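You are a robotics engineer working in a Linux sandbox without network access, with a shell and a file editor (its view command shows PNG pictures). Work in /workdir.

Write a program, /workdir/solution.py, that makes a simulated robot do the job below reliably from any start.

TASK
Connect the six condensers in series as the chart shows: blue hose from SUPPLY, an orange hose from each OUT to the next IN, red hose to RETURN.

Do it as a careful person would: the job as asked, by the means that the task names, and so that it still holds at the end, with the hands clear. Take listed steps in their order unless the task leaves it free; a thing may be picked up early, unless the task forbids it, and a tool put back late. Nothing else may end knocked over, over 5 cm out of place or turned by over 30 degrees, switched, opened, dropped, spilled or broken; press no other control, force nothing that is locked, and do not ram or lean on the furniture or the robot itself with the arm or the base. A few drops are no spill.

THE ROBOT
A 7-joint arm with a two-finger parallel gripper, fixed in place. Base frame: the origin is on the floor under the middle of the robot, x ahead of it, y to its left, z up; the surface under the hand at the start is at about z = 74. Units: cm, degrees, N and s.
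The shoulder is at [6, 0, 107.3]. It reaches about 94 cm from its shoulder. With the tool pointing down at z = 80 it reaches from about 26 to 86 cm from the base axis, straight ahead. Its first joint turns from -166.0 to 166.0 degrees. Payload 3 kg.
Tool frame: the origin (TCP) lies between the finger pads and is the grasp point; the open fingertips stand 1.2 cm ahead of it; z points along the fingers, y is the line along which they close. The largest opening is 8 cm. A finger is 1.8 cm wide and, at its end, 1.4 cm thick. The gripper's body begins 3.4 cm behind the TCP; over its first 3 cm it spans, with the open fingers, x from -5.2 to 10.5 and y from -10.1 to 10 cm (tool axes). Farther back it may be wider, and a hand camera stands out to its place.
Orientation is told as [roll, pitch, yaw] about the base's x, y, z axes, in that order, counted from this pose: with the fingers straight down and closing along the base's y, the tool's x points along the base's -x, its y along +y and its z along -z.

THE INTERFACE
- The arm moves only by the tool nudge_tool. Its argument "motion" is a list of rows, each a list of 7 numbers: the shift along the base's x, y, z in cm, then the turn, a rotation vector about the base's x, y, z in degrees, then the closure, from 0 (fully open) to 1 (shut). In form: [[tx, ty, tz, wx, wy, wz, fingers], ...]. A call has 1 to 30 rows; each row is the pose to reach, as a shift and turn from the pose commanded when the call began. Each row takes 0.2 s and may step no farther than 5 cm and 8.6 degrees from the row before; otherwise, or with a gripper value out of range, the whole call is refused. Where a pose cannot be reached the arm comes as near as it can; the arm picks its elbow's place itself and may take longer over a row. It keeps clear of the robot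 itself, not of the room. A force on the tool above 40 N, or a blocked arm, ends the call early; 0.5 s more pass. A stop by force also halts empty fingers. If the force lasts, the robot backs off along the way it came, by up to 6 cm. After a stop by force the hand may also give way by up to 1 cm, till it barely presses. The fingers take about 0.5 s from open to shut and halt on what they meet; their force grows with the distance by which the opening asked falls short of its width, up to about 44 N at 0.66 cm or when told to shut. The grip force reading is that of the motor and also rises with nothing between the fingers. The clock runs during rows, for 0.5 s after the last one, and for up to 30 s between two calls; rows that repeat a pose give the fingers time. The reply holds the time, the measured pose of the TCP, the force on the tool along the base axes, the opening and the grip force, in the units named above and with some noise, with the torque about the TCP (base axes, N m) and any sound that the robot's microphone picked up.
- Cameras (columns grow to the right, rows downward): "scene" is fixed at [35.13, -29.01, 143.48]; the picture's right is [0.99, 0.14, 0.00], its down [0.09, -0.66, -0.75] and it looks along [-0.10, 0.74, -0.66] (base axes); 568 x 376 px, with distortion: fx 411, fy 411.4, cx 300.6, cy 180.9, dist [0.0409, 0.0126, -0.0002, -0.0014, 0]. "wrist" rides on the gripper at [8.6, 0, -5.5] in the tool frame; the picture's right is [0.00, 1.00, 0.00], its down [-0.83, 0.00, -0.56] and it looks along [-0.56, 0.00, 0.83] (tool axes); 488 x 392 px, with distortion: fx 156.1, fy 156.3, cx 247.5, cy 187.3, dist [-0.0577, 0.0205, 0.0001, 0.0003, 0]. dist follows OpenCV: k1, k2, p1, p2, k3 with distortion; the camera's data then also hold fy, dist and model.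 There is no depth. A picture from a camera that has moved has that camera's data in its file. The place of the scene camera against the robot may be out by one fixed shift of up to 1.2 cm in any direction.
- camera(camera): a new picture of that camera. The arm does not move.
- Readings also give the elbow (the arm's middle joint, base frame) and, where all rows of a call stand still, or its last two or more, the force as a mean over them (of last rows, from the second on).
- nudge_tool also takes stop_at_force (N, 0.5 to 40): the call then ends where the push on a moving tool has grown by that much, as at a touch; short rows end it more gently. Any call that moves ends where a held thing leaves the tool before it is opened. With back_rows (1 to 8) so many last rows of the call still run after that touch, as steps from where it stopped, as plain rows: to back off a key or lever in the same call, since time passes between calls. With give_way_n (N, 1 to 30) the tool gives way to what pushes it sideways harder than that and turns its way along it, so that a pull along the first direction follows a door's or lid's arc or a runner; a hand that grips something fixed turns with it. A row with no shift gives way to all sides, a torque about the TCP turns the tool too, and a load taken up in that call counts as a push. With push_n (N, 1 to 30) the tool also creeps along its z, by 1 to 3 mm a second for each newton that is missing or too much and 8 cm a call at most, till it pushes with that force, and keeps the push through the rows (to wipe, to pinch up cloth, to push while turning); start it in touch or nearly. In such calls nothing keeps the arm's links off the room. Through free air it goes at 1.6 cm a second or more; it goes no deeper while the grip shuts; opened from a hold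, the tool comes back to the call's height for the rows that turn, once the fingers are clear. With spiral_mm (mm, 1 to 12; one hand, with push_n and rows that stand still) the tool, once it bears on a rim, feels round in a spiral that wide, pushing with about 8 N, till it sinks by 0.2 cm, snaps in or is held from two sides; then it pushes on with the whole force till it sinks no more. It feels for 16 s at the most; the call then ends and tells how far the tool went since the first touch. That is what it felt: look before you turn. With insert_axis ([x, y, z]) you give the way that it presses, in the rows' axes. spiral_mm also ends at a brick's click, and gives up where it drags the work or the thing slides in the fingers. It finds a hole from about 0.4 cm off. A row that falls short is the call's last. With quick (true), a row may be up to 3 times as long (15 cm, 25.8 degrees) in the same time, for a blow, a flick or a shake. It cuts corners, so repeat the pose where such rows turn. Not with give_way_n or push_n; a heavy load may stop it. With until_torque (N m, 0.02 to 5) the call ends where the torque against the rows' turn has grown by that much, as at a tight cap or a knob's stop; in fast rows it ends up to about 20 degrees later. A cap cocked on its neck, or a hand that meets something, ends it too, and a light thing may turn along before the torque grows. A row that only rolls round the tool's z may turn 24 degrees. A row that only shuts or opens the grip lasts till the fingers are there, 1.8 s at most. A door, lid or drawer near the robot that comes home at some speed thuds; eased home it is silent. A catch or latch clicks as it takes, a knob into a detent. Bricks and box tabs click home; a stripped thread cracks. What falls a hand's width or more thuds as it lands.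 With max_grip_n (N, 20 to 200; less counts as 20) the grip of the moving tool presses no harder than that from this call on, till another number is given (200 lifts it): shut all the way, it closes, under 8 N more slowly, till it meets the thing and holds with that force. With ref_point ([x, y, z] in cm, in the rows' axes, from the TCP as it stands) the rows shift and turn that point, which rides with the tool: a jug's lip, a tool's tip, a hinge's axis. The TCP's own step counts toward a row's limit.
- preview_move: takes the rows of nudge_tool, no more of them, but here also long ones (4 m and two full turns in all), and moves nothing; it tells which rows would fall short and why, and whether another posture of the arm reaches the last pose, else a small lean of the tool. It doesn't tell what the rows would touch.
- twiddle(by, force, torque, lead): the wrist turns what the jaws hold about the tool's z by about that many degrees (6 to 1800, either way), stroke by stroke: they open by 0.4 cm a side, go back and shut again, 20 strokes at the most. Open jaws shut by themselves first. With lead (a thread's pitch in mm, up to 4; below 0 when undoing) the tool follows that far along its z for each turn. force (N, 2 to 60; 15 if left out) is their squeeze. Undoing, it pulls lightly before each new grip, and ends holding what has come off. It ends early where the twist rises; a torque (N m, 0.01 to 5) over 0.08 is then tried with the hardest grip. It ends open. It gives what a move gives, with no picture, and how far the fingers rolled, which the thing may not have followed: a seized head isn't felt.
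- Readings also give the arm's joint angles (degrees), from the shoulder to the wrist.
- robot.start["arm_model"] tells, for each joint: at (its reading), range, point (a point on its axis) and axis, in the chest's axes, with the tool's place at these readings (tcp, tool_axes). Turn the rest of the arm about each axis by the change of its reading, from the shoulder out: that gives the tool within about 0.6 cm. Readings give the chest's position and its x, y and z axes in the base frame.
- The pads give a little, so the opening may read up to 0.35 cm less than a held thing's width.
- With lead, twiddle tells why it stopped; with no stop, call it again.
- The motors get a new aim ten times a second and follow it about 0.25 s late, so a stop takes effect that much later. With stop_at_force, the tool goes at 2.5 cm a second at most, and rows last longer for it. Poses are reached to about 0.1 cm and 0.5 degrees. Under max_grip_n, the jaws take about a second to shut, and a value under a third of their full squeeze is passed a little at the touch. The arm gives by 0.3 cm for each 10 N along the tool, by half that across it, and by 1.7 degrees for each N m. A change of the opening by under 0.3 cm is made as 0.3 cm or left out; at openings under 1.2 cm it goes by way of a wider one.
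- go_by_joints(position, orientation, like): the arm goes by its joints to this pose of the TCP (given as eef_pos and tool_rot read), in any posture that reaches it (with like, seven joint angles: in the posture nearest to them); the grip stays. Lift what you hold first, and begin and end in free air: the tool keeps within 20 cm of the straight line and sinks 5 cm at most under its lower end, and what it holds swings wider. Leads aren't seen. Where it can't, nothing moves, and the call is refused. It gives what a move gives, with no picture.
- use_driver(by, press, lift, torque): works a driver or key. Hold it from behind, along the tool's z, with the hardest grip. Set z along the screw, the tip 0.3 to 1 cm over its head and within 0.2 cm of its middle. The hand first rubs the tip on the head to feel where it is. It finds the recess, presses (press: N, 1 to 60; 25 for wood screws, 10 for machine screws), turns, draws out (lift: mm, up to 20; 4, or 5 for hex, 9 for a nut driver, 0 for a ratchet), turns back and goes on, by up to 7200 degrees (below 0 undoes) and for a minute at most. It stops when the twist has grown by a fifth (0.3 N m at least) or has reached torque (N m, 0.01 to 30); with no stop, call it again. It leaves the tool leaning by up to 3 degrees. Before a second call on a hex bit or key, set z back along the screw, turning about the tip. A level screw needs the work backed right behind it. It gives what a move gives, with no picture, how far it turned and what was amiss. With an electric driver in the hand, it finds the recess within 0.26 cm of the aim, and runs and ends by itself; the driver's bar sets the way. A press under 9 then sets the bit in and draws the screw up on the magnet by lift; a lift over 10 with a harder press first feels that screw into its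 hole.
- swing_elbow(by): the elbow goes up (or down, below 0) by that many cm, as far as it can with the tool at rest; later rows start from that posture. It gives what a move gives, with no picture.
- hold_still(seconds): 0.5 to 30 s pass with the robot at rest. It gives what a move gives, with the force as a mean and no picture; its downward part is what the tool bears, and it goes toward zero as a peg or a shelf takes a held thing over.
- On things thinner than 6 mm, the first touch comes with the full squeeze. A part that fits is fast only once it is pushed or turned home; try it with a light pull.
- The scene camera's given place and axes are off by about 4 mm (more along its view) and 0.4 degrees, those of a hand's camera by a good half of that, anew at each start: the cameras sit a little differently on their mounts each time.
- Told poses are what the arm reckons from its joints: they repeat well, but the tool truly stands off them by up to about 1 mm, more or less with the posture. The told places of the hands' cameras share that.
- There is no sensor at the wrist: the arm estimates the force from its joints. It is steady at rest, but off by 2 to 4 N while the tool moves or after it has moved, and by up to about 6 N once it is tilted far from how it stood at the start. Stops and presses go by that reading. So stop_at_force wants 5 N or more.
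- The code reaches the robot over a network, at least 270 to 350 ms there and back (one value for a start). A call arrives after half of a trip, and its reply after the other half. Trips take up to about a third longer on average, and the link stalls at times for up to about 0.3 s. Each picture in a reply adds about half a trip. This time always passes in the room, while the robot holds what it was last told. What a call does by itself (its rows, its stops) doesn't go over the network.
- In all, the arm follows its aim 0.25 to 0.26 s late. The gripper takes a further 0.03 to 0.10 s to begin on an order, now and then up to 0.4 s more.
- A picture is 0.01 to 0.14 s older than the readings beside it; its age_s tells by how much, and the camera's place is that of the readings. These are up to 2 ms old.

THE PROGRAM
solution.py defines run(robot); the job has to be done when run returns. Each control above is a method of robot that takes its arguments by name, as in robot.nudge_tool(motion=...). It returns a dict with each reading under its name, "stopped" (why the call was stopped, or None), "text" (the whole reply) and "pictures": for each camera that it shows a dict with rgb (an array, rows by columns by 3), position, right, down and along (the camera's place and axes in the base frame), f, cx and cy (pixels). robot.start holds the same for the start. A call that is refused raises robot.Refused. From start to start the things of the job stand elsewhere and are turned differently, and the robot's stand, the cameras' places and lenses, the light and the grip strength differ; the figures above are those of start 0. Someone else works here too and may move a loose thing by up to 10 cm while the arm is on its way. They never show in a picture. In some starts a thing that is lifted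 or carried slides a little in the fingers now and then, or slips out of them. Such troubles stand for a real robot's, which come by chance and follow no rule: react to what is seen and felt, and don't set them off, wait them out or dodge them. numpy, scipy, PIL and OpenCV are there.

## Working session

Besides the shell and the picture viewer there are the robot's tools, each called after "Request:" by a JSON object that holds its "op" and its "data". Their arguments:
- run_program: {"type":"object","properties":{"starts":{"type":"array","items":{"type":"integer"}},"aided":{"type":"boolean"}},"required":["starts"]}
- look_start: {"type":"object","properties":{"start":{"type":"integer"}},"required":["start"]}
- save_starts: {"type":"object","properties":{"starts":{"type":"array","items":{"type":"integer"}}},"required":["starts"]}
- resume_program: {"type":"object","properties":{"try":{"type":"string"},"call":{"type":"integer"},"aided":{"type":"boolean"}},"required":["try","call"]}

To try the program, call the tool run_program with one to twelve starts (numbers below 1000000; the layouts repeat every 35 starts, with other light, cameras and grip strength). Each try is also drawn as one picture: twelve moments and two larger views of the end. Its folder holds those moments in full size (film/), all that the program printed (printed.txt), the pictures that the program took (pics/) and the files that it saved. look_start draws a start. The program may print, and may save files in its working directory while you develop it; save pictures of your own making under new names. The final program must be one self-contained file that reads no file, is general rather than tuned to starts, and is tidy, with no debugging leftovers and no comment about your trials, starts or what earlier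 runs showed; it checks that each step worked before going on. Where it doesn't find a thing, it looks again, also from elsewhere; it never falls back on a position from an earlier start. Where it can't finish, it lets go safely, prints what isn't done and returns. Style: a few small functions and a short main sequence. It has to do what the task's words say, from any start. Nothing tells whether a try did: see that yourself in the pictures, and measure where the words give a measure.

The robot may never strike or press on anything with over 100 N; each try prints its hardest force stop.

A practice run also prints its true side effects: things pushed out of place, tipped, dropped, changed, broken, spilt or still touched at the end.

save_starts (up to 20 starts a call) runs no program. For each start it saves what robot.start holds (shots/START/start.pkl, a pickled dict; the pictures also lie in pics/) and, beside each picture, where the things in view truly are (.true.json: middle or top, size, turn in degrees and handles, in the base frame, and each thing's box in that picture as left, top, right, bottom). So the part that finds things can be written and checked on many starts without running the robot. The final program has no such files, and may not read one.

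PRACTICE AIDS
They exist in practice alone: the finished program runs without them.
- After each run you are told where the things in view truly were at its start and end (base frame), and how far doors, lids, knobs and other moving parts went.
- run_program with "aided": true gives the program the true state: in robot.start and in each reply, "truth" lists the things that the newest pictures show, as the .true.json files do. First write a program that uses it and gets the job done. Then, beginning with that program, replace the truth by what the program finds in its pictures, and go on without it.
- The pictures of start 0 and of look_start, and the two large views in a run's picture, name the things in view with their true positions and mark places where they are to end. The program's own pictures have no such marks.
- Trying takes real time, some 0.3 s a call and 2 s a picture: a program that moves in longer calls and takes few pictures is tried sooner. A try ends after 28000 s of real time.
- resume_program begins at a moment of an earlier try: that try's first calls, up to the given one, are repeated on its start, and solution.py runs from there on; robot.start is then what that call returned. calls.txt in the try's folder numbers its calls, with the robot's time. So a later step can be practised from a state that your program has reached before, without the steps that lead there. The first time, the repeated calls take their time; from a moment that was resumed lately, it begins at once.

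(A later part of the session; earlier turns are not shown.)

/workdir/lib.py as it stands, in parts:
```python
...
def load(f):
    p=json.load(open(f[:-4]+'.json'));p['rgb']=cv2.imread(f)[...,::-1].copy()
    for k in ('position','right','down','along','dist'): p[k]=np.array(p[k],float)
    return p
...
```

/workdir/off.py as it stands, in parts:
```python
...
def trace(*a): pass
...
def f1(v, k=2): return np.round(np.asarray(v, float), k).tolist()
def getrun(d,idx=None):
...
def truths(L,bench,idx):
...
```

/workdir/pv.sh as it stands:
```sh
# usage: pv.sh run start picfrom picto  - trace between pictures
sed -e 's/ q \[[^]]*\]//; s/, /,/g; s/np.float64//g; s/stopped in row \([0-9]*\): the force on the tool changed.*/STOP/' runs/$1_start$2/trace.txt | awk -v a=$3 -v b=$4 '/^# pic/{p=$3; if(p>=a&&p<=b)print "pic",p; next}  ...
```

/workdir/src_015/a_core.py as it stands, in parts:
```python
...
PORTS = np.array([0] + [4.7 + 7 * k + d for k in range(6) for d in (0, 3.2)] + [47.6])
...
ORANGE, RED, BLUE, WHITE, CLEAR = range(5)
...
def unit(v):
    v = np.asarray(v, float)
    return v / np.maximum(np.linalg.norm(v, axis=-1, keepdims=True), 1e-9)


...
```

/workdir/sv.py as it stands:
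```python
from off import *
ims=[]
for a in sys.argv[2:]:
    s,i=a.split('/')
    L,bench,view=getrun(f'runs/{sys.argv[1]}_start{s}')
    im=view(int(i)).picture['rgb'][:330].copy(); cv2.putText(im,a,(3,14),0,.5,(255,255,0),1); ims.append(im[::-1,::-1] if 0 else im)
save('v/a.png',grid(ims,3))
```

View /workdir/v/a.png

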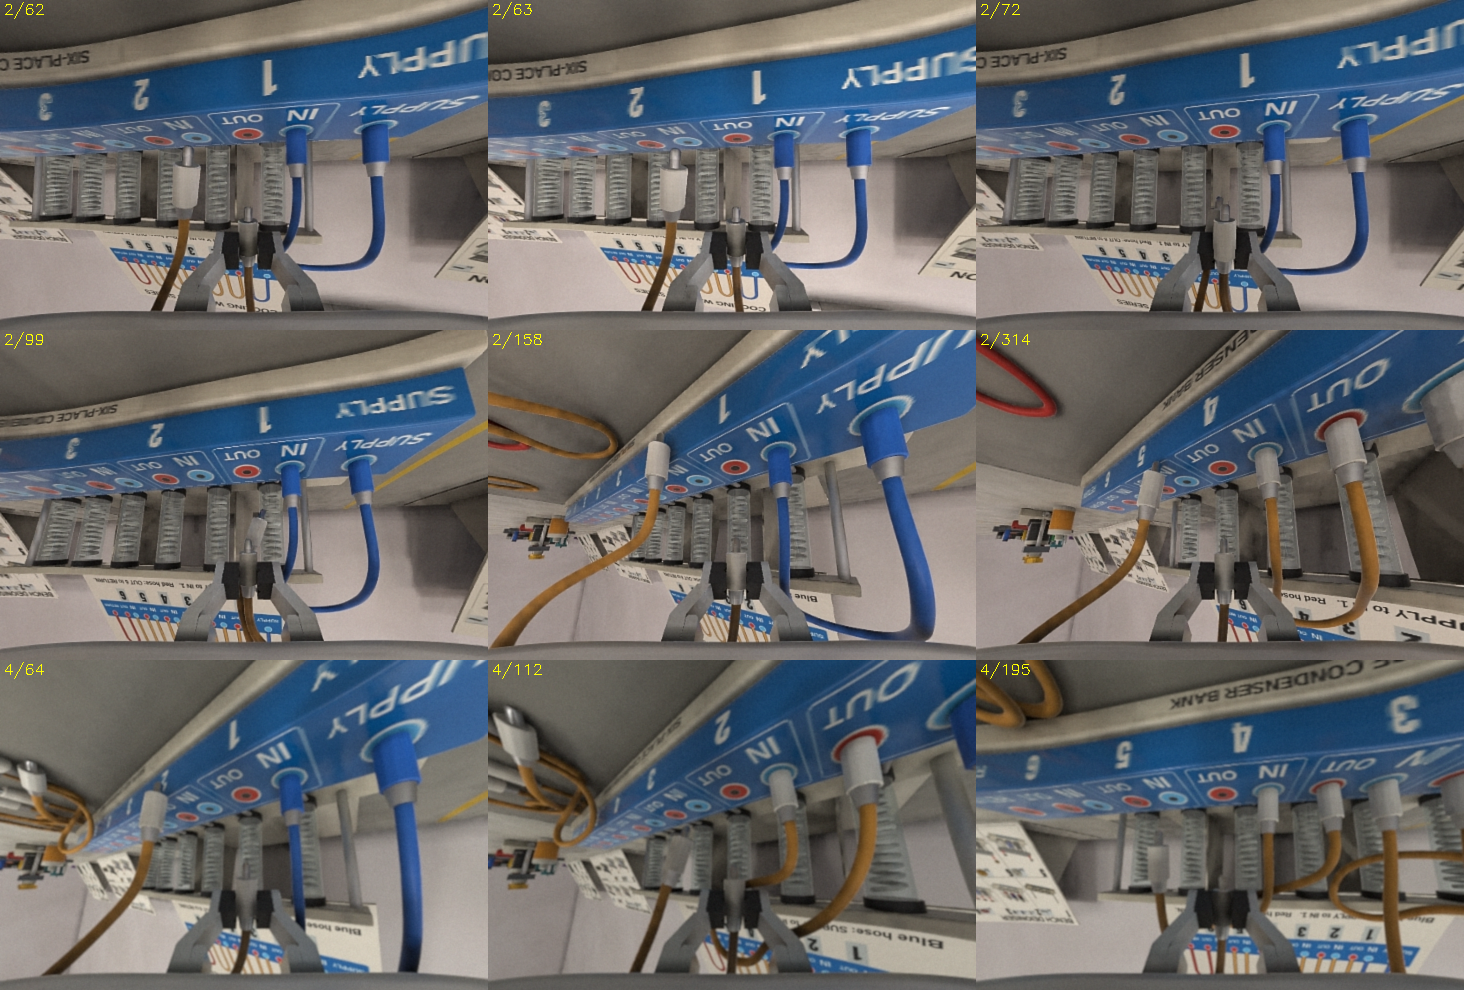

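```bash
cd /workdir && cat ds.py ef4.py; python3 - <<'EOF'
import pickle
L=pickle.load(open('/workdir/runs/016_start2/log.pkl','rb'))
print(L[62]['truth'][:3]); print([t['name'] for t in L[62]['truth']])
EOF
```

```text
from off import *
import re,ast
def inhand(runs):
    out=[]
    for d in sorted(sum([glob.glob(f'runs/{r}_start*') for r in runs],[])):
        L,bench,view=getrun(d); pic=None
        for line in open(d+'/trace.txt'):
            if line.startswith('# pic'): pic=int(line.split()[2])
            if line.startswith('# in hand'):
                vs=[np.array(ast.literal_eval(x)) for x in re.findall(r'\[[^\]]*\]',line)]
                T=sorted(truths(L,bench,[pic]),key=lambda t:np.linalg.norm(t[1]-L[pic]['at']))
                if not T or np.linalg.norm(T[0][1]-L[pic]['at'])>3: continue
                at,fr=L[pic]['at'],L[pic]['frame']
                a=-T[0][2]@fr; c=(T[0][1]-at)@fr
                v=view(pic); v=View(v.picture,bench,L[-1]['mount'])
                out.append(dict(name=d[5:]+'/%d'%pic,view=v,at=at,frame=fr,colour={'blue':BLUE,'red':RED,'orange':ORANGE}[T[0][0]],c0=vs[0],a0=vs[1],c=c,a=a,gap=L[pic]['gap']))
    return out
from ds import *
def pitch(a): return np.degrees(np.arctan2(a[0],a[2]))
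def fit(d):
    at,F=d['at'],d['frame']; X,Y,Z=F.T
    g=Coupling(d['colour'],at+F@d['c0'],F@d['a0'],0)
    fr=np.array([[*X*.25,0,0,0],[*Y*.12,0,0,0],[*Z*.25,0,0,0],[0,0,0,*np.cross(Y,g.axis)*.14],[0,0,0,*Y*.02]])
    s=refine([d['view']],g,fr); return (s.centre-at)@F,s.axis@F
if __name__=='__main__':
    for d in inhand(sys.argv[1:]):
        c,a=fit(d); alt=((d['frame']@d['a'])*[-1,-1,1])@d['frame']
        print(d['name'],d['colour'],'exp %.0f fit %.1f true %.1f / %.1f'%(pitch(d['a0']),pitch(a),pitch(d['a']),pitch(alt)),f1(c+.1*a-d['c']))
[{'name': 'blue hose', 'centre': [72.5, 43.2, 87.3], 'corners': [[69.4, 41.3, 83.1], [76.0, 40.6, 90.3], [76.3, 45.3, 90.5], [69.6, 46.1, 84.6]], 'top_z': 91.0}, {'name': 'hose coupling', 'centre': [69.4, 41.3, 79.8], 'size': [1.3, 1.3, 4.0], 'yaw': 72.0, 'tilt': 0, 'foot_top_z': [77.8, 81.8]}, {'name': 'hose coupling', 'centre': [69.5, 46.0, 79.8], 'size': [1.3, 1.3, 4.0], 'yaw': 63.0, 'tilt': 0, 'foot_top_z': [77.8, 81.8]}]
['blue hose', 'hose coupling', 'hose coupling', 'orange hose', 'hose coupling', 'hose coupling', 'orange hose', 'hose coupling', 'hose coupling', 'orange hose', 'hose coupling', 'hose coupling', 'orange hose', 'hose coupling', 'hose coupling', 'orange hose']
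```

```bash
cd /workdir && cat > ds3.py <<'EOF'
from off import *
import re,ast
def build(runs):
    out=[]
    for d in sorted(sum([glob.glob(f'runs/{r}_start*') for r in runs],[])):
        L,bench,view=getrun(d); pic=None; k=0; held=None; table=None
        for line in open(d+'/trace.txt'):
            if line.startswith('# pic'): pic=int(line.split()[2])
            if line.startswith('# grasp'): table='True' in line
            if line.startswith('# held'): k=0; held=[np.array(ast.literal_eval(x)) for x in re.findall(r'\[[^\]]*\]',line)]
            if line.startswith('# in hand'):
                k+=1
                vs=[np.array(ast.literal_eval(x)) for x in re.findall(r'\[[^\]]*\]',line)]
                T=sorted(truths(L,bench,[pic]),key=lambda t:np.linalg.norm(t[1]-L[pic]['at']))
                if not T or np.linalg.norm(T[0][1]-L[pic]['at'])>2.5: continue
                at,fr=L[pic]['at'],L[pic]['frame']
                a=-T[0][2]@fr; alt=(-T[0][2]*[-1,-1,1])@fr; c=(T[0][1]-at)@fr
                out.append(dict(name=d[5:]+'/%d'%pic,picture=view(pic).picture,bench=(bench.origin,bench.yaw),mount=L[-1]['mount'],at=at,frame=fr,colour={'blue':BLUE,'red':RED,'orange':ORANGE}[T[0][0]],c0=held[0],a0=held[1],c=c,a=a,alt=alt,gap=L[pic]['gap'],k=k,table=table,c1=vs[2],p1=float(line.split()[-2])))
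    return out
if __name__=='__main__':
    D=build(sys.argv[1:]); pickle.dump(D,open('inhand.pkl','wb')); print(len(D),sum(d['k']==1 for d in D))
    pitch=lambda a: np.degrees(np.arctan2(a[0],a[2]))
    for d in D:
        if d['k']>1: continue
        a0=unit(d['a0']*[1,0,1]); perp=np.array([a0[2],0,-a0[0]]); c=d['c']-.1*a0
        print(d['name'][4:].replace('start',''),d['colour'],'T' if d['table'] else 'M','p0 %.0f p1 %.0f true %.0f/%.0f'%(pitch(a0),d['p1'],pitch(d['a']),pitch(d['alt'])),'slide %.2f perp %.2f y %.2f | vis %.2f %.2f %.2f'%((c-d['c0'])@a0,(c-d['c0'])@perp,c[1],(c-d['c1'])@a0,(c-d['c1'])@perp,(c-d['c1'])[1]))
EOF
python3 ds3.py 016
```

```text
126 69
0/19 2 T p0 54 p1 52 true 52/56 slide 0.01 perp -0.10 y 0.04 | vis 0.09 -0.13 0.13
0/26 2 M p0 44 p1 43 true 43/45 slide 0.09 perp 0.03 y 0.09 | vis 0.10 -0.07 0.19
0/50 0 T p0 54 p1 58 true 51/57 slide -0.13 perp 0.02 y 0.08 | vis 0.14 0.00 0.20
0/58 0 M p0 45 p1 53 true 42/47 slide 0.11 perp 0.07 y 0.00 | vis 0.10 0.02 0.11
0/96 0 T p0 44 p1 40 true 43/44 slide 0.12 perp 0.03 y 0.00 | vis 0.10 -0.03 0.07
0/121 0 T p0 44 p1 46 true 36/52 slide 0.17 perp 0.05 y 0.00 | vis 0.08 -0.05 0.06
0/131 0 T p0 51 p1 50 true 35/49 slide -0.02 perp -0.07 y -0.02 | vis 0.08 0.03 0.11
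0/146 0 T p0 51 p1 44 true 48/54 slide 0.00 perp -0.11 y 0.01 | vis 0.05 -0.09 0.11
0/175 0 M p0 44 p1 43 true 44/45 slide 0.18 perp 0.02 y 0.11 | vis 0.14 -0.05 0.16
13/25 2 T p0 48 p1 49 true 47/49 slide -0.02 perp -0.18 y -0.00 | vis 0.09 -0.22 0.12
13/32 2 M p0 44 p1 43 true 43/45 slide 0.02 perp -0.09 y 0.02 | vis 0.02 -0.27 0.11
13/50 0 T p0 48 p1 49 true 47/51 slide -0.14 perp -0.17 y -0.09 | vis 0.04 -0.17 0.04
13/59 0 M p0 44 p1 44 true 40/48 slide 0.09 perp 0.04 y 0.03 | vis 0.15 0.27 0.17
13/86 0 T p0 48 p1 48 true 46/50 slide 0.07 perp -0.13 y -0.10 | vis 0.09 -0.25 -0.01
13/105 0 T p0 48 p1 46 true 47/49 slide -0.12 perp -0.11 y -0.01 | vis -0.00 -0.29 0.05
13/115 0 T p0 44 p1 42 true 42/46 slide -0.10 perp -0.20 y -0.02 | vis 0.02 -0.23 0.07
13/136 0 T p0 49 p1 48 true 47/49 slide -0.05 perp -0.15 y -0.01 | vis 0.04 -0.37 0.08
13/191 0 T p0 49 p1 49 true 44/52 slide -0.15 perp -0.15 y 0.01 | vis 0.03 -0.35 0.15
13/211 0 T p0 48 p1 48 true 46/50 slide -0.12 perp -0.05 y -0.03 | vis 0.04 -0.18 0.07
2/31 2 T p0 44 p1 53 true 51/38 slide 0.20 perp -0.06 y -0.02 | vis 0.01 -0.09 -0.10
2/38 2 M p0 38 p1 36 true 40/36 slide 0.08 perp 0.11 y -0.00 | vis 0.10 0.01 -0.06
2/62 0 T p0 54 p1 55 true 47/61 slide 0.20 perp 0.34 y 0.08 | vis 0.38 0.86 -0.04
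2/72 0 T p0 51 p1 54 true 45/57 slide 0.35 perp 1.01 y -0.02 | vis 0.31 0.61 -0.09
2/99 0 T p0 44 p1 43 true 38/51 slide 0.10 perp -0.17 y 0.03 | vis 0.17 0.49 -0.01
2/109 0 T p0 54 p1 54 true 44/64 slide 0.06 perp 0.48 y 0.06 | vis 0.57 1.25 -0.02
2/149 0 T p0 48 p1 53 true 47/49 slide 0.15 perp -0.06 y 0.00 | vis 0.04 0.03 -0.09
2/158 0 M p0 44 p1 56 true 43/45 slide 0.07 perp 0.20 y 0.06 | vis 0.93 0.27 -0.05
2/214 0 T p0 48 p1 52 true 45/51 slide 0.14 perp -0.18 y 0.02 | vis 0.10 0.06 -0.07
2/221 0 M p0 44 p1 51 true 42/46 slide 0.10 perp 0.05 y 0.01 | vis 0.09 0.01 -0.03
2/245 0 M p0 44 p1 51 true 47/41 slide 0.13 perp -0.25 y -0.01 | vis 0.02 -0.17 -0.11
2/252 0 T p0 44 p1 43 true 45/43 slide 0.15 perp 0.10 y -0.01 | vis 0.12 0.16 -0.07
2/305 0 T p0 48 p1 42 true 48/48 slide 0.16 perp -0.21 y 0.02 | vis 0.06 -0.11 -0.06
2/314 0 M p0 44 p1 46 true 42/46 slide 0.08 perp 0.11 y 0.01 | vis 0.05 -0.01 -0.10
2/329 0 T p0 48 p1 42 true 47/49 slide 0.21 perp -0.15 y 0.02 | vis 0.14 0.18 -0.05
2/338 0 M p0 44 p1 54 true 42/47 slide 0.08 perp 0.13 y 0.01 | vis 0.09 -0.16 -0.03
2/352 0 T p0 44 p1 33 true 42/46 slide 0.09 perp -0.11 y -0.02 | vis 0.93 0.21 -0.13
2/360 0 M p0 44 p1 42 true 43/45 slide 0.08 perp 0.17 y 0.06 | vis 0.13 0.10 -0.02
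2/384 0 T p0 48 p1 43 true 48/48 slide 0.16 perp -0.17 y 0.01 | vis 0.19 0.39 -0.09
2/392 0 T p0 44 p1 20 true 38/50 slide 0.26 perp -0.62 y 0.00 | vis 0.95 -0.49 -0.09
4/25 2 T p0 48 p1 47 true 47/49 slide -0.09 perp -0.17 y 0.08 | vis 0.05 -0.06 -0.06
4/32 2 M p0 44 p1 43 true 42/46 slide 0.10 perp -0.14 y 0.01 | vis 0.09 -0.09 -0.09
4/56 0 T p0 48 p1 48 true 48/48 slide -0.03 perp -0.20 y -0.03 | vis 0.03 -0.27 -0.08
4/64 0 M p0 44 p1 48 true 36/52 slide 0.15 perp 0.17 y 0.00 | vis 0.22 0.22 -0.06
4/78 0 T p0 48 p1 50 true 46/50 slide -0.08 perp -0.15 y 0.00 | vis -0.05 -0.29 -0.07
4/85 0 M p0 44 p1 48 true 42/46 slide 0.00 perp -0.08 y 0.01 | vis 0.03 -0.21 -0.09
4/170 0 M p0 44 p1 48 true 44/44 slide -0.00 perp -0.16 y 0.05 | vis 0.02 -0.20 -0.02
4/177 0 M p0 45 p1 50 true 47/42 slide 0.02 perp -0.20 y 0.02 | vis 0.03 -0.19 -0.10
4/195 0 T p0 48 p1 43 true 47/49 slide -0.69 perp -0.18 y -0.03 | vis 0.24 0.41 -0.14
4/205 0 T p0 44 p1 40 true 41/45 slide -0.36 perp -0.26 y 0.02 | vis 0.20 0.31 -0.07
4/215 0 M p0 44 p1 44 true 40/48 slide 0.10 perp -0.19 y 0.04 | vis 0.03 -0.32 -0.03
4/235 0 T p0 54 p1 48 true 53/55 slide -0.03 perp -0.19 y -0.03 | vis 0.16 0.18 -0.13
4/243 0 M p0 44 p1 23 true 39/49 slide 0.09 perp -0.23 y -0.04 | vis 0.96 0.13 -0.14
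4/252 0 M p0 44 p1 23 true 36/52 slide 0.04 perp -0.32 y 0.04 | vis 0.94 0.09 -0.09
4/261 0 M p0 44 p1 26 true 38/50 slide -0.04 perp -0.50 y -0.05 | vis 0.62 -0.93 -0.15
4/322 0 M p0 48 p1 50 true 47/49 slide -0.35 perp 0.13 y 0.05 | vis 0.06 -0.21 -0.03
8/19 2 T p0 49 p1 46 true 49/49 slide 0.22 perp -0.21 y -0.07 | vis 0.11 -0.01 -0.14
8/26 2 M p0 44 p1 42 true 41/47 slide 0.10 perp 0.10 y -0.11 | vis 0.07 0.19 -0.16
8/44 0 T p0 44 p1 36 true 41/47 slide 0.15 perp -0.24 y -0.05 | vis 1.05 0.50 0.05
8/60 0 T p0 48 p1 42 true 46/50 slide 0.20 perp -0.11 y -0.07 | vis 0.08 -0.07 -0.14
8/67 0 M p0 44 p1 30 true 39/49 slide 0.14 perp 0.11 y -0.10 | vis 0.16 -0.04 -0.21
8/100 0 T p0 48 p1 48 true 48/48 slide 0.19 perp -0.13 y -0.05 | vis 0.11 0.06 -0.11
8/107 0 M p0 44 p1 32 true 42/45 slide 0.03 perp 0.12 y -0.07 | vis 0.18 0.35 -0.13
8/255 0 T p0 44 p1 50 true 48/40 slide 0.05 perp -0.14 y -0.01 | vis 0.07 0.10 -0.07
9/19 2 T p0 48 p1 45 true 47/49 slide 0.02 perp -0.10 y -0.00 | vis 0.09 -0.04 0.09
9/26 2 M p0 44 p1 43 true 43/45 slide 0.14 perp -0.12 y 0.02 | vis 0.13 -0.21 0.08
9/50 0 T p0 54 p1 38 true 53/55 slide -0.12 perp -0.14 y -0.02 | vis 0.38 0.76 -0.23
9/100 0 M p0 45 p1 41 true 42/47 slide 0.02 perp -0.31 y 0.00 | vis 0.11 -1.03 0.02
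9/121 0 T p0 48 p1 47 true 47/49 slide 0.05 perp -0.14 y 0.01 | vis 0.15 0.09 0.15
9/137 0 T p0 48 p1 46 true 46/50 slide -0.07 perp -0.11 y 0.03 | vis 0.09 -0.06 0.10
```

```bash
cd /workdir && python3 sv.py 016 2/61 2/71 2/108 2/391 2/392 4/194 4/204 4/260 4/261;  sh pv.sh 016 2 61 61; sh pv.sh 016 2 71 71; sh pv.sh 016 4 194 194
```

```text
pic 61
# close [19.79,-16.23,-3.95] [0.74,-0.65,0.17] -> [19.75,-16.16,-4.01] [0.75,-0.65,0.13] [19.72,-16.18,-3.72] 0.87
t 423.0 [18.85,-15.63,-1.37] e 0.06 0.4 F [2,1,1] g 2.58  
t 424.4 [19.06,-15.76,-2.68] e 0.10 0.0 F [3,1,1] g 2.58  
t 427.4 [19.15,-15.68,-3.22] e 0.48 0.1 F [3,0,2] g 2.58  STOP
# touch 0.02
t 428.7 [19.16,-15.69,-3.11] e 0.03 0.1 F [3,0,0] g 2.58  
t 429.9 [19.16,-15.69,-3.12] e 0.01 0.0 F [3,0,0] g 1.15  
# held [-0.06,0.04,1.16] [0.81,-0.0,0.58]
t 431.7 [19.13,-15.73,4.79] e 0.10 0.1 F [3,0,0] g 1.15  
t 436.3 [19.22,-13.87,13.05] e 0.16 0.2 F [1,1,0] g 1.15  
t 439.2 [7.88,-2.04,12.04] e 0.06 0.2 F [2,0,-2] g 1.15  
t 441.6 [7.78,-0.96,7.62] e 0.06 0.4 F [2,1,-1] g 1.15  
pic 71
# close [8.33,-18.84,-3.38] [0.12,-0.96,0.25] -> [8.33,-18.82,-3.37] [0.15,-0.96,0.25] [8.29,-18.79,-3.24] 0.83
t 569.9 [8.09,-17.56,-0.87] e 0.04 0.3 F [4,0,0] g 2.6  
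t 571.4 [8.17,-17.87,-2.07] e 0.04 0.0 F [4,0,0] g 2.6  
t 574.4 [8.14,-18.05,-3.1] e 0.09 0.2 F [4,0,1] g 2.6  
t 575.6 [8.16,-18.04,-3.13] e 0.04 0.5 F [4,0,1] g 1.2  
# held [0.29,-0.04,0.77] [0.78,-0.0,0.63]
t 577.5 [8.2,-18.15,4.85] e 0.12 0.1 F [4,0,0] g 1.2  
t 581.3 [8.17,-13.98,13.05] e 0.06 0.4 F [1,0,-1] g 1.2  
t 583.3 [7.84,-1.92,11.89] e 0.15 0.2 F [2,0,0] g 1.2  
t 585.0 [7.91,-0.44,7.75] e 0.09 0.2 F [1,0,1] g 1.2  
pic 194
# close [19.37,-16.5,-4.09] [-0.01,-1.0,0.01] -> [19.4,-16.43,-4.08] [-0.01,-1.0,-0.0] [19.39,-16.46,-3.84] 0.86
t 1443.5 [19.4,-15.78,-1.38] e 0.01 0.2 F [1,4,0] g 2.54  
t 1444.9 [19.43,-15.8,-2.6] e 0.03 0.1 F [1,3,1] g 2.54  
t 1448.1 [19.39,-15.74,-3.42] e 0.27 0.1 F [1,4,1] g 2.54  STOP
# touch 0.24
t 1449.3 [19.4,-15.73,-3.3] e 0.02 0.0 F [2,3,0] g 2.54  
t 1450.5 [19.39,-15.73,-3.3] e 0.01 0.0 F [2,3,0] g 1.18  
# held [-0.0,-0.02,1.05] [0.74,0.0,0.67]
t 1452.3 [19.43,-15.8,4.64] e 0.10 0.1 F [1,3,-1] g 1.18  
t 1456.0 [19.42,-13.96,13.02] e 0.05 0.2 F [-1,-1,1] g 1.18  
t 1458.6 [28.87,-2.0,11.95] e 0.05 0.3 F [0,-2,2] g 1.18  
t 1460.2 [28.79,-0.84,7.72] e 0.08 0.2 F [-1,-2,2] g 1.18  
```

View /workdir/v/a.png

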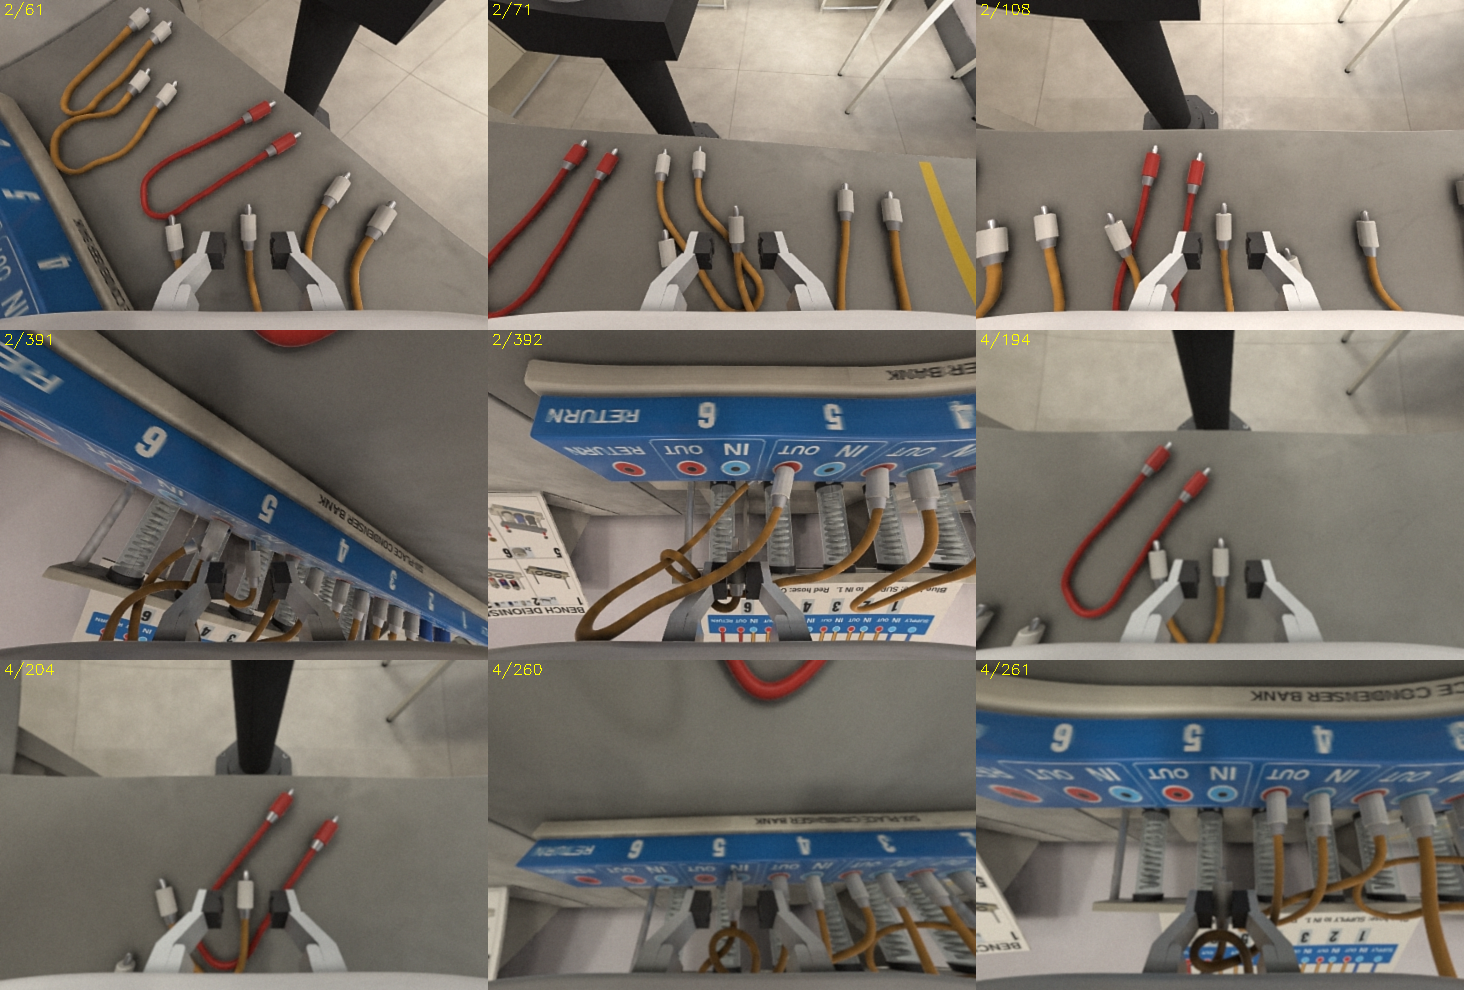

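```bash
cd /workdir && SKIP='^t \|found\|pair\|pic\|seat\|candid' W=200 sh pv.sh 016 8 123 205 | grep -v '^pic' | head -42;  python3 sv.py 016 8/118 8/119 8/120 8/136 8/137 8/138 8/182 8/183 8/184
```

```text
# choices [(3.79,False,[17.0,-20.0,-4.0]),(6.15,False,[16.0,-21.0,-2.0]),(2.13,False,[12.0,-22.0,-4.0]),(0.83,False,[19.0,-16.0,-4.0]),(3.47,False,[46.0,-11.0,-4.0])] leaning 1
# free place [0.63,0.06,12.07,-3.73,0.0]
# drag 1.55 [19.64,-10.54,-3.7] 0.0 [31.43,-14.43,-2.97]
# touch -0.21
# choices [(2.94,False,[26.0,-18.0,-4.0]),(3.73,False,[17.0,-20.0,-4.0]),(2.13,False,[12.0,-22.0,-4.0]),(3.47,False,[46.0,-11.0,-4.0]),(6.1,False,[16.0,-22.0,-4.0])] leaning 0
# free place [0.45,1.73,-8.78,-0.13,0.0]
# drag 0.16 [11.78,-21.87,-4.12] 0.79 [3.0,-21.99,-3.52]
# touch 0.15
# choices [(2.94,False,[26.0,-18.0,-4.0]),(3.84,False,[17.0,-20.0,-4.0]),(1.75,False,[3.0,-22.0,-4.0]),(3.47,False,[46.0,-11.0,-4.0])] leaning 0
# free place [0.02,-3.99,-0.15,0.01,0.0]
# drag 0.12 [3.15,-22.01,-4.05] 0.77 [3.0,-21.96,-3.45]
# touch 0.16
# choices [(3.72,False,[17.0,-20.0,-4.0]),(2.94,False,[26.0,-18.0,-4.0]),(2.74,False,[3.0,-22.0,-4.0]),(3.47,False,[46.0,-11.0,-4.0])] leaning 0
# free place [1.34,-1.41,6.08,0.0,0.0]
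# drag 0.12 [2.92,-22.0,-4.1] 0.78 [9.0,-21.99,-3.5]
# touch 0.14
# choices [(2.94,False,[26.0,-18.0,-4.0]),(3.61,False,[17.0,-20.0,-4.0]),(1.97,False,[9.0,-22.0,-4.0]),(3.47,False,[46.0,-11.0,-4.0])] leaning 0
# free place [0.08,-1.16,-1.36,0.1,0.0]
# drag 0.12 [8.86,-22.1,-4.13] 0.78 [7.5,-21.98,-3.53]
# touch 0.1
# choices [(2.94,False,[26.0,-18.0,-4.0]),(3.76,False,[17.0,-20.0,-4.0]),(2.92,False,[7.0,-22.0,-4.0]),(3.47,False,[46.0,-11.0,-4.0])] leaning 0
# free place [0.6,-1.63,-7.46,0.04,0.0]
# drag 0.12 [7.46,-22.04,-4.1] 0.78 [-0.0,-21.99,-3.5]
# touch 0.13
# choices [(2.94,False,[26.0,-18.0,-4.0]),(3.74,False,[17.0,-20.0,-4.0]),(1.62,False,[-0.0,-22.0,-4.0]),(3.47,False,[46.0,-11.0,-4.0])] leaning 0
# free place [0.02,-1.73,0.05,0.08,0.0]
# drag 0.12 [-0.05,-22.08,-4.15] 0.76 [-0.0,-21.98,-3.55]
# touch 0.1
# choices [(2.94,False,[26.0,-18.0,-4.0]),(3.79,False,[17.0,-20.0,-4.0]),(2.65,False,[-0.0,-22.0,-4.0]),(3.47,False,[46.0,-11.0,-4.0])] leaning 0
# free place [0.56,-0.73,7.59,0.09,0.0]
# drag 0.15 [-0.09,-22.09,-4.12] 0.76 [7.5,-21.98,-3.52]
# touch 0.13
# choices [(2.94,False,[26.0,-18.0,-4.0]),(3.68,False,[17.0,-20.0,-4.0]),(2.91,False,[7.0,-22.0,-4.0]),(3.46,False,[46.0,-11.0,-4.0])] leaning 0
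# free place [0.64,-0.72,-7.34,0.06,0.0]
# drag 0.12 [7.34,-22.06,-4.12] 0.78 [-0.0,-21.98,-3.52]
# touch 0.14
# choices [(2.94,False,[26.0,-18.0,-4.0]),(3.72,False,[17.0,-20.0,-4.0]),(3.62,False,[0.0,-22.0,-4.0]),(3.47,False,[46.0,-11.0,-4.0])] leaning 0
# free place [0.44,21.29,5.9,-4.11,0.0]
# drag 0.42 [32.97,-19.58,-3.86] 0.79 [39.04,-21.07,-3.28]
# touch 0.17
# choices [(3.94,False,[25.0,-18.0,-4.0]),(3.83,False,[17.0,-20.0,-4.0]),(3.62,False,[0.0,-22.0,-4.0]),(3.47,False,[46.0,-11.0,-4.0])] leaning 0
# free place [0.26,-1.89,0.35,-5.05,0.0]
```

View /workdir/v/a.png

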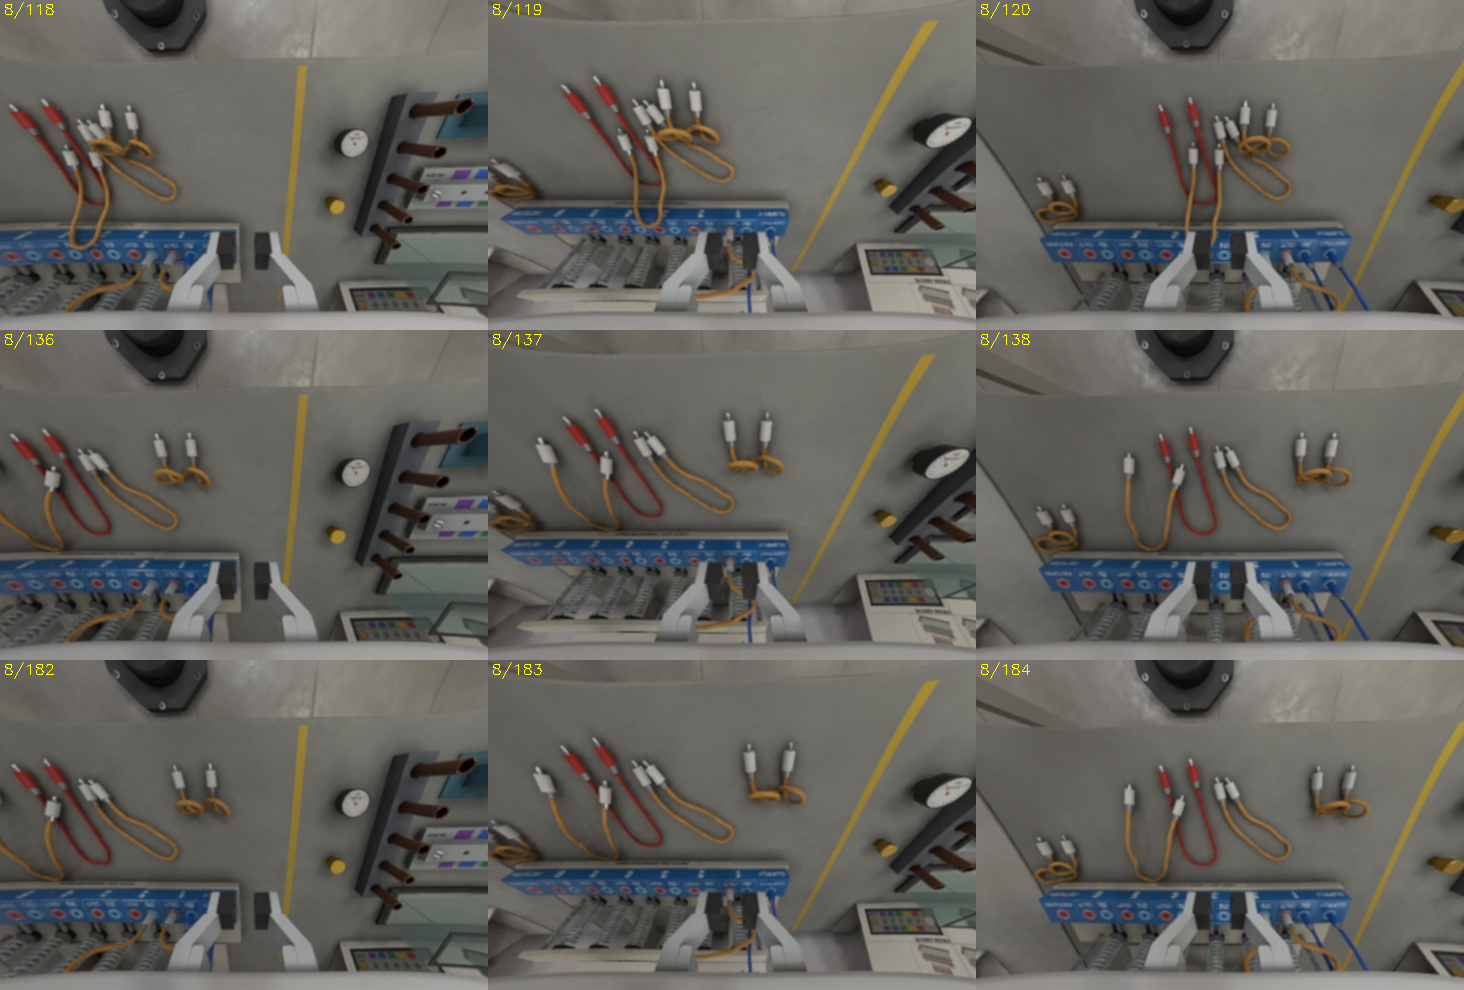

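```bash
cd /workdir && python3 sv.py 016 8/60 8/63 8/65 8/255 8/258 8/260 9/50 9/55 9/57 13/56 13/59 13/63; python3 - <<'EOF'
import os; os.chdir('/workdir')
exec(open('off.py').read())
for s,i,u in ((8,65,2),(8,260,6),(9,57,2),(13,63,2)):
    L,b,v=getrun(f'runs/016_start{s}')
    print(s,i,[(t[0],f1(t[1]-[PORTS[u],0,0],1),f1(t[2],1)) for t in truths(L,b,range(i-4,i+1)) if t[1][1]>-9 and abs(t[1][0]-PORTS[u])<10])
EOF
```

```text
8 65 [('blue', [-7.8, -0.1, 0.9], [-0.0, -0.0, 1.0]), ('blue', [-3.2, -0.1, 1.0], [-0.0, -0.1, 1.0]), ('orange', [0.1, -0.0, 1.0], [0.0, -0.1, 1.0]), ('orange', [0.3, 1.4, 1.5], [0.2, -0.6, 0.8])]
8 260 [('orange', [3.0, 2.9, -1.0], [-0.0, 0.3, 1.0]), ('orange', [0.0, -0.2, 0.9], [0.0, 0.0, 1.0])]
9 57 [('orange', [0.4, 1.8, 1.0], [-0.4, -0.5, 0.8]), ('orange', [0.0, 5.2, -1.1], [0.0, -0.3, 1.0]), ('orange', [4.4, 3.0, -1.0], [0.1, -0.4, 0.9]), ('blue', [-8.0, 0.1, 0.8], [0.0, 0.0, 1.0]), ('blue', [-3.4, 0.1, 0.8], [-0.0, -0.0, 1.0]), ('orange', [-5.5, -7.7, -4.3], [-0.6, -0.8, -0.0]), ('orange', [-0.1, -0.1, 1.0], [-0.0, -0.0, 1.0]), ('orange', [1.8, 0.1, 1.2], [-0.4, -0.6, 0.7])]
13 63 [('orange', [-0.3, -0.1, 6.8], [-0.0, -0.0, 1.0]), ('orange', [1.8, -0.5, 4.7], [-0.2, -0.1, 1.0]), ('blue', [-8.0, 0.1, 0.9], [-0.0, -0.1, 1.0]), ('blue', [-8.4, -1.2, 1.3], [-0.2, -0.7, 0.7])]
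```

View /workdir/v/a.png

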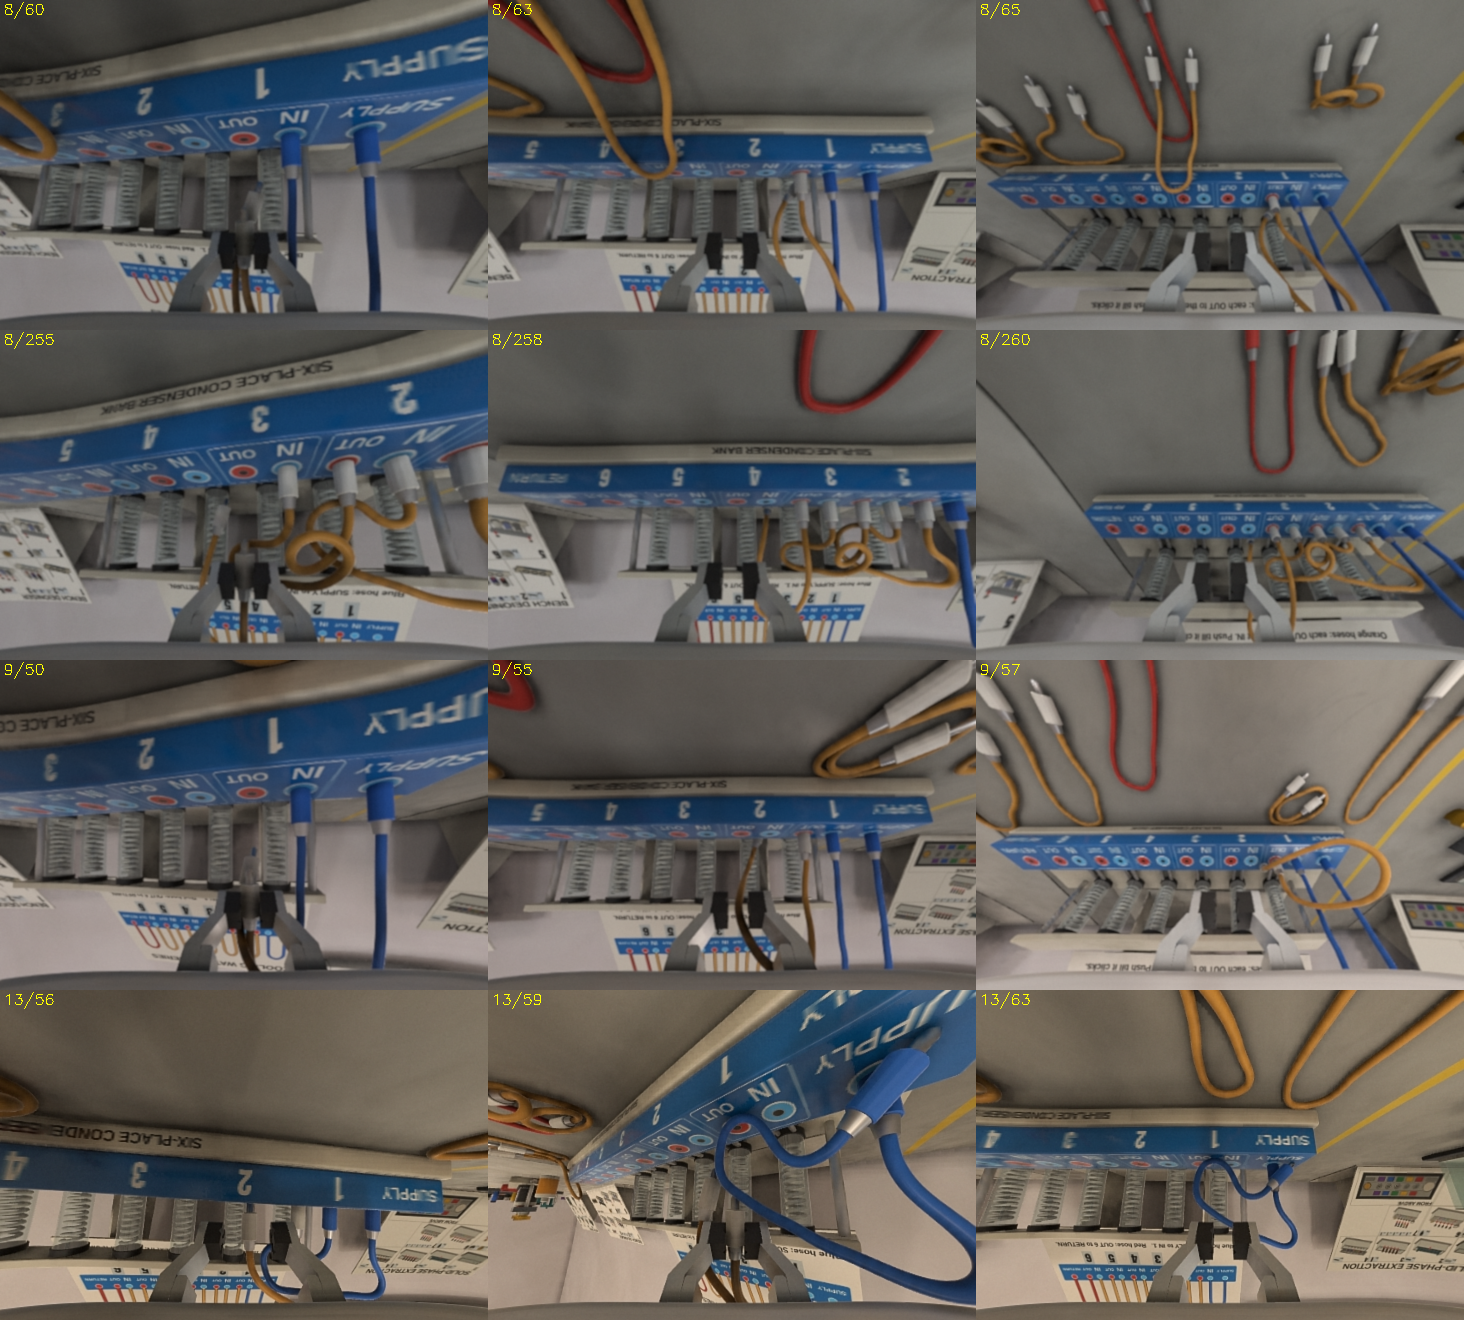

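```bash
cd /workdir && ls src runs | tail -22 && SKIP='^t \|found\|pair\|seat\|candid' W=170 sh pv.sh 016 9 36 50 | grep -v '^pic' | head -20; SKIP='^t \|found\|pair\|seat\|candid' W=170 sh pv.sh 016 8 43 60 | grep -v '^pic\|poke\|ports' | head -20; python3 sv.py 016 9/44 9/49 8/54 8/59 2/94 2/98
```

```text
013_start9
014_start9
015_start0
015_start13
015_start2
015_start4
015_start8
015_start9
016_start0
016_start13
016_start2
016_start4
016_start8
016_start9

src:
a_core.py
b_arm.py
c_see.py
d_plan.py
e_act.py
z_debug.py
# choices [(2.01,True,[44.0,-15.0,-4.0]),(1.62,True,[35.0,-18.0,-4.0]),(1.49,False,[-10.0,-19.0,-4.0]),(-0.57,False,[20.0,-11.0,-4.0]),(7.57,False,[3.0,-8.0,-4.0]),(4.12,
# free place [0.42,-23.4,-3.8,-5.19,0.0]
# drag 0.12 [20.3,-11.31,-4.07] 0.68 [16.49,-16.45,-3.47]
# touch 0.08
# choices [(1.99,True,[44.0,-15.0,-4.0]),(1.35,True,[22.0,-16.0,-4.0]),(1.63,True,[35.0,-18.0,-4.0]),(1.5,False,[-10.0,-19.0,-4.0]),(3.81,False,[6.0,-10.0,-4.0]),(6.27,Fa
# grasp 0.49 [21.21,-14.93,-3.23] [0.32,-0.54,-0.78] [0.04,-0.03,-1.0] 2.6 True
# close [21.56,-15.53,-4.1] [0.49,-0.87,0.05] -> [21.54,-15.5,-4.07] [0.5,-0.87,0.02] [21.55,-15.52,-3.93] 0.86
# touch 0.16
# held [0.04,0.03,1.07] [0.8,-0.0,0.59]
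# in hand [0.04,0.0,1.07] [0.8,-0.0,0.59] -> [-0.89,0.21,1.5] 38.18 -0.1
# ports [2,3,4,6] [-0.02,0.02,-0.05] 0.16
# poke [0,0,0] [0.07,-0.01,0.08]
# poke [0,-0.3,0] [0.02,-0.26,0.08]
# poke [0,0.3,0] [-0.03,0.31,0.07]
# close [-6.32,-21.8,-4.08] [-0.6,-0.8,-0.05] -> [-6.3,-21.81,-4.06] [-0.59,-0.81,-0.03] [-6.34,-21.84,-3.79] 0.85
# touch 0.2
# held [-0.08,-0.03,1.0] [0.7,-0.01,0.72]
# in hand [-0.08,-0.0,1.0] [0.7,-0.0,0.72] -> [-1.24,-0.1,0.87] 36.35 0.1
# in hand [-1.24,-0.1,0.87] [0.59,0.0,0.81] -> [-1.06,0.04,1.04] 36.34 -0.2
# in hand [-1.06,0.04,1.04] [0.59,-0.0,0.81] -> [-0.66,0.05,0.96] 66.44 0.2
# choices [(1.84,False,[2.0,-10.0,-4.0]),(3.33,False,[19.0,-16.0,-4.0]),(3.47,False,[46.0,-11.0,-4.0]),(3.0,False,[35.0,-13.0,-4.0]),(1.95,False,[8.0,-19.0,-4.0])] leanin
# free place [1.15,11.84,-1.91,-8.06,0.0]
# drag 0.27 [1.91,-9.94,-4.06] 0.64 [0.0,-17.98,-3.46]
# touch 0.18
# choices [(0.7,True,[11.0,-21.0,-4.0]),(1.64,False,[0.0,-18.0,-4.0]),(3.66,False,[19.0,-16.0,-4.0]),(3.47,False,[46.0,-11.0,-4.0]),(3.0,False,[34.0,-13.0,-4.0])] leaning
# grasp 0.25 [10.87,-19.96,-3.25] [0.34,-0.6,-0.72] [0.02,-0.02,-1.0] 2.6 True
# close [11.2,-20.55,-4.12] [0.48,-0.88,0.03] -> [11.2,-20.52,-4.14] [0.48,-0.87,0.04] [11.2,-20.54,-3.91] 0.83
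# touch 0.13
# held [-0.12,-0.04,1.08] [0.74,0.01,0.67]
# in hand [-0.12,-0.0,1.08] [0.74,0.0,0.67] -> [-0.06,0.07,1.19] 42.45 0.1
# push 1.3 [0.03,0.09,-0.48]
# push 1.85 [0.03,0.18,-0.57]
# push 1.95 [0.02,0.01,-0.73]
# push 2.05 [0.01,0.14,-1.04]
```

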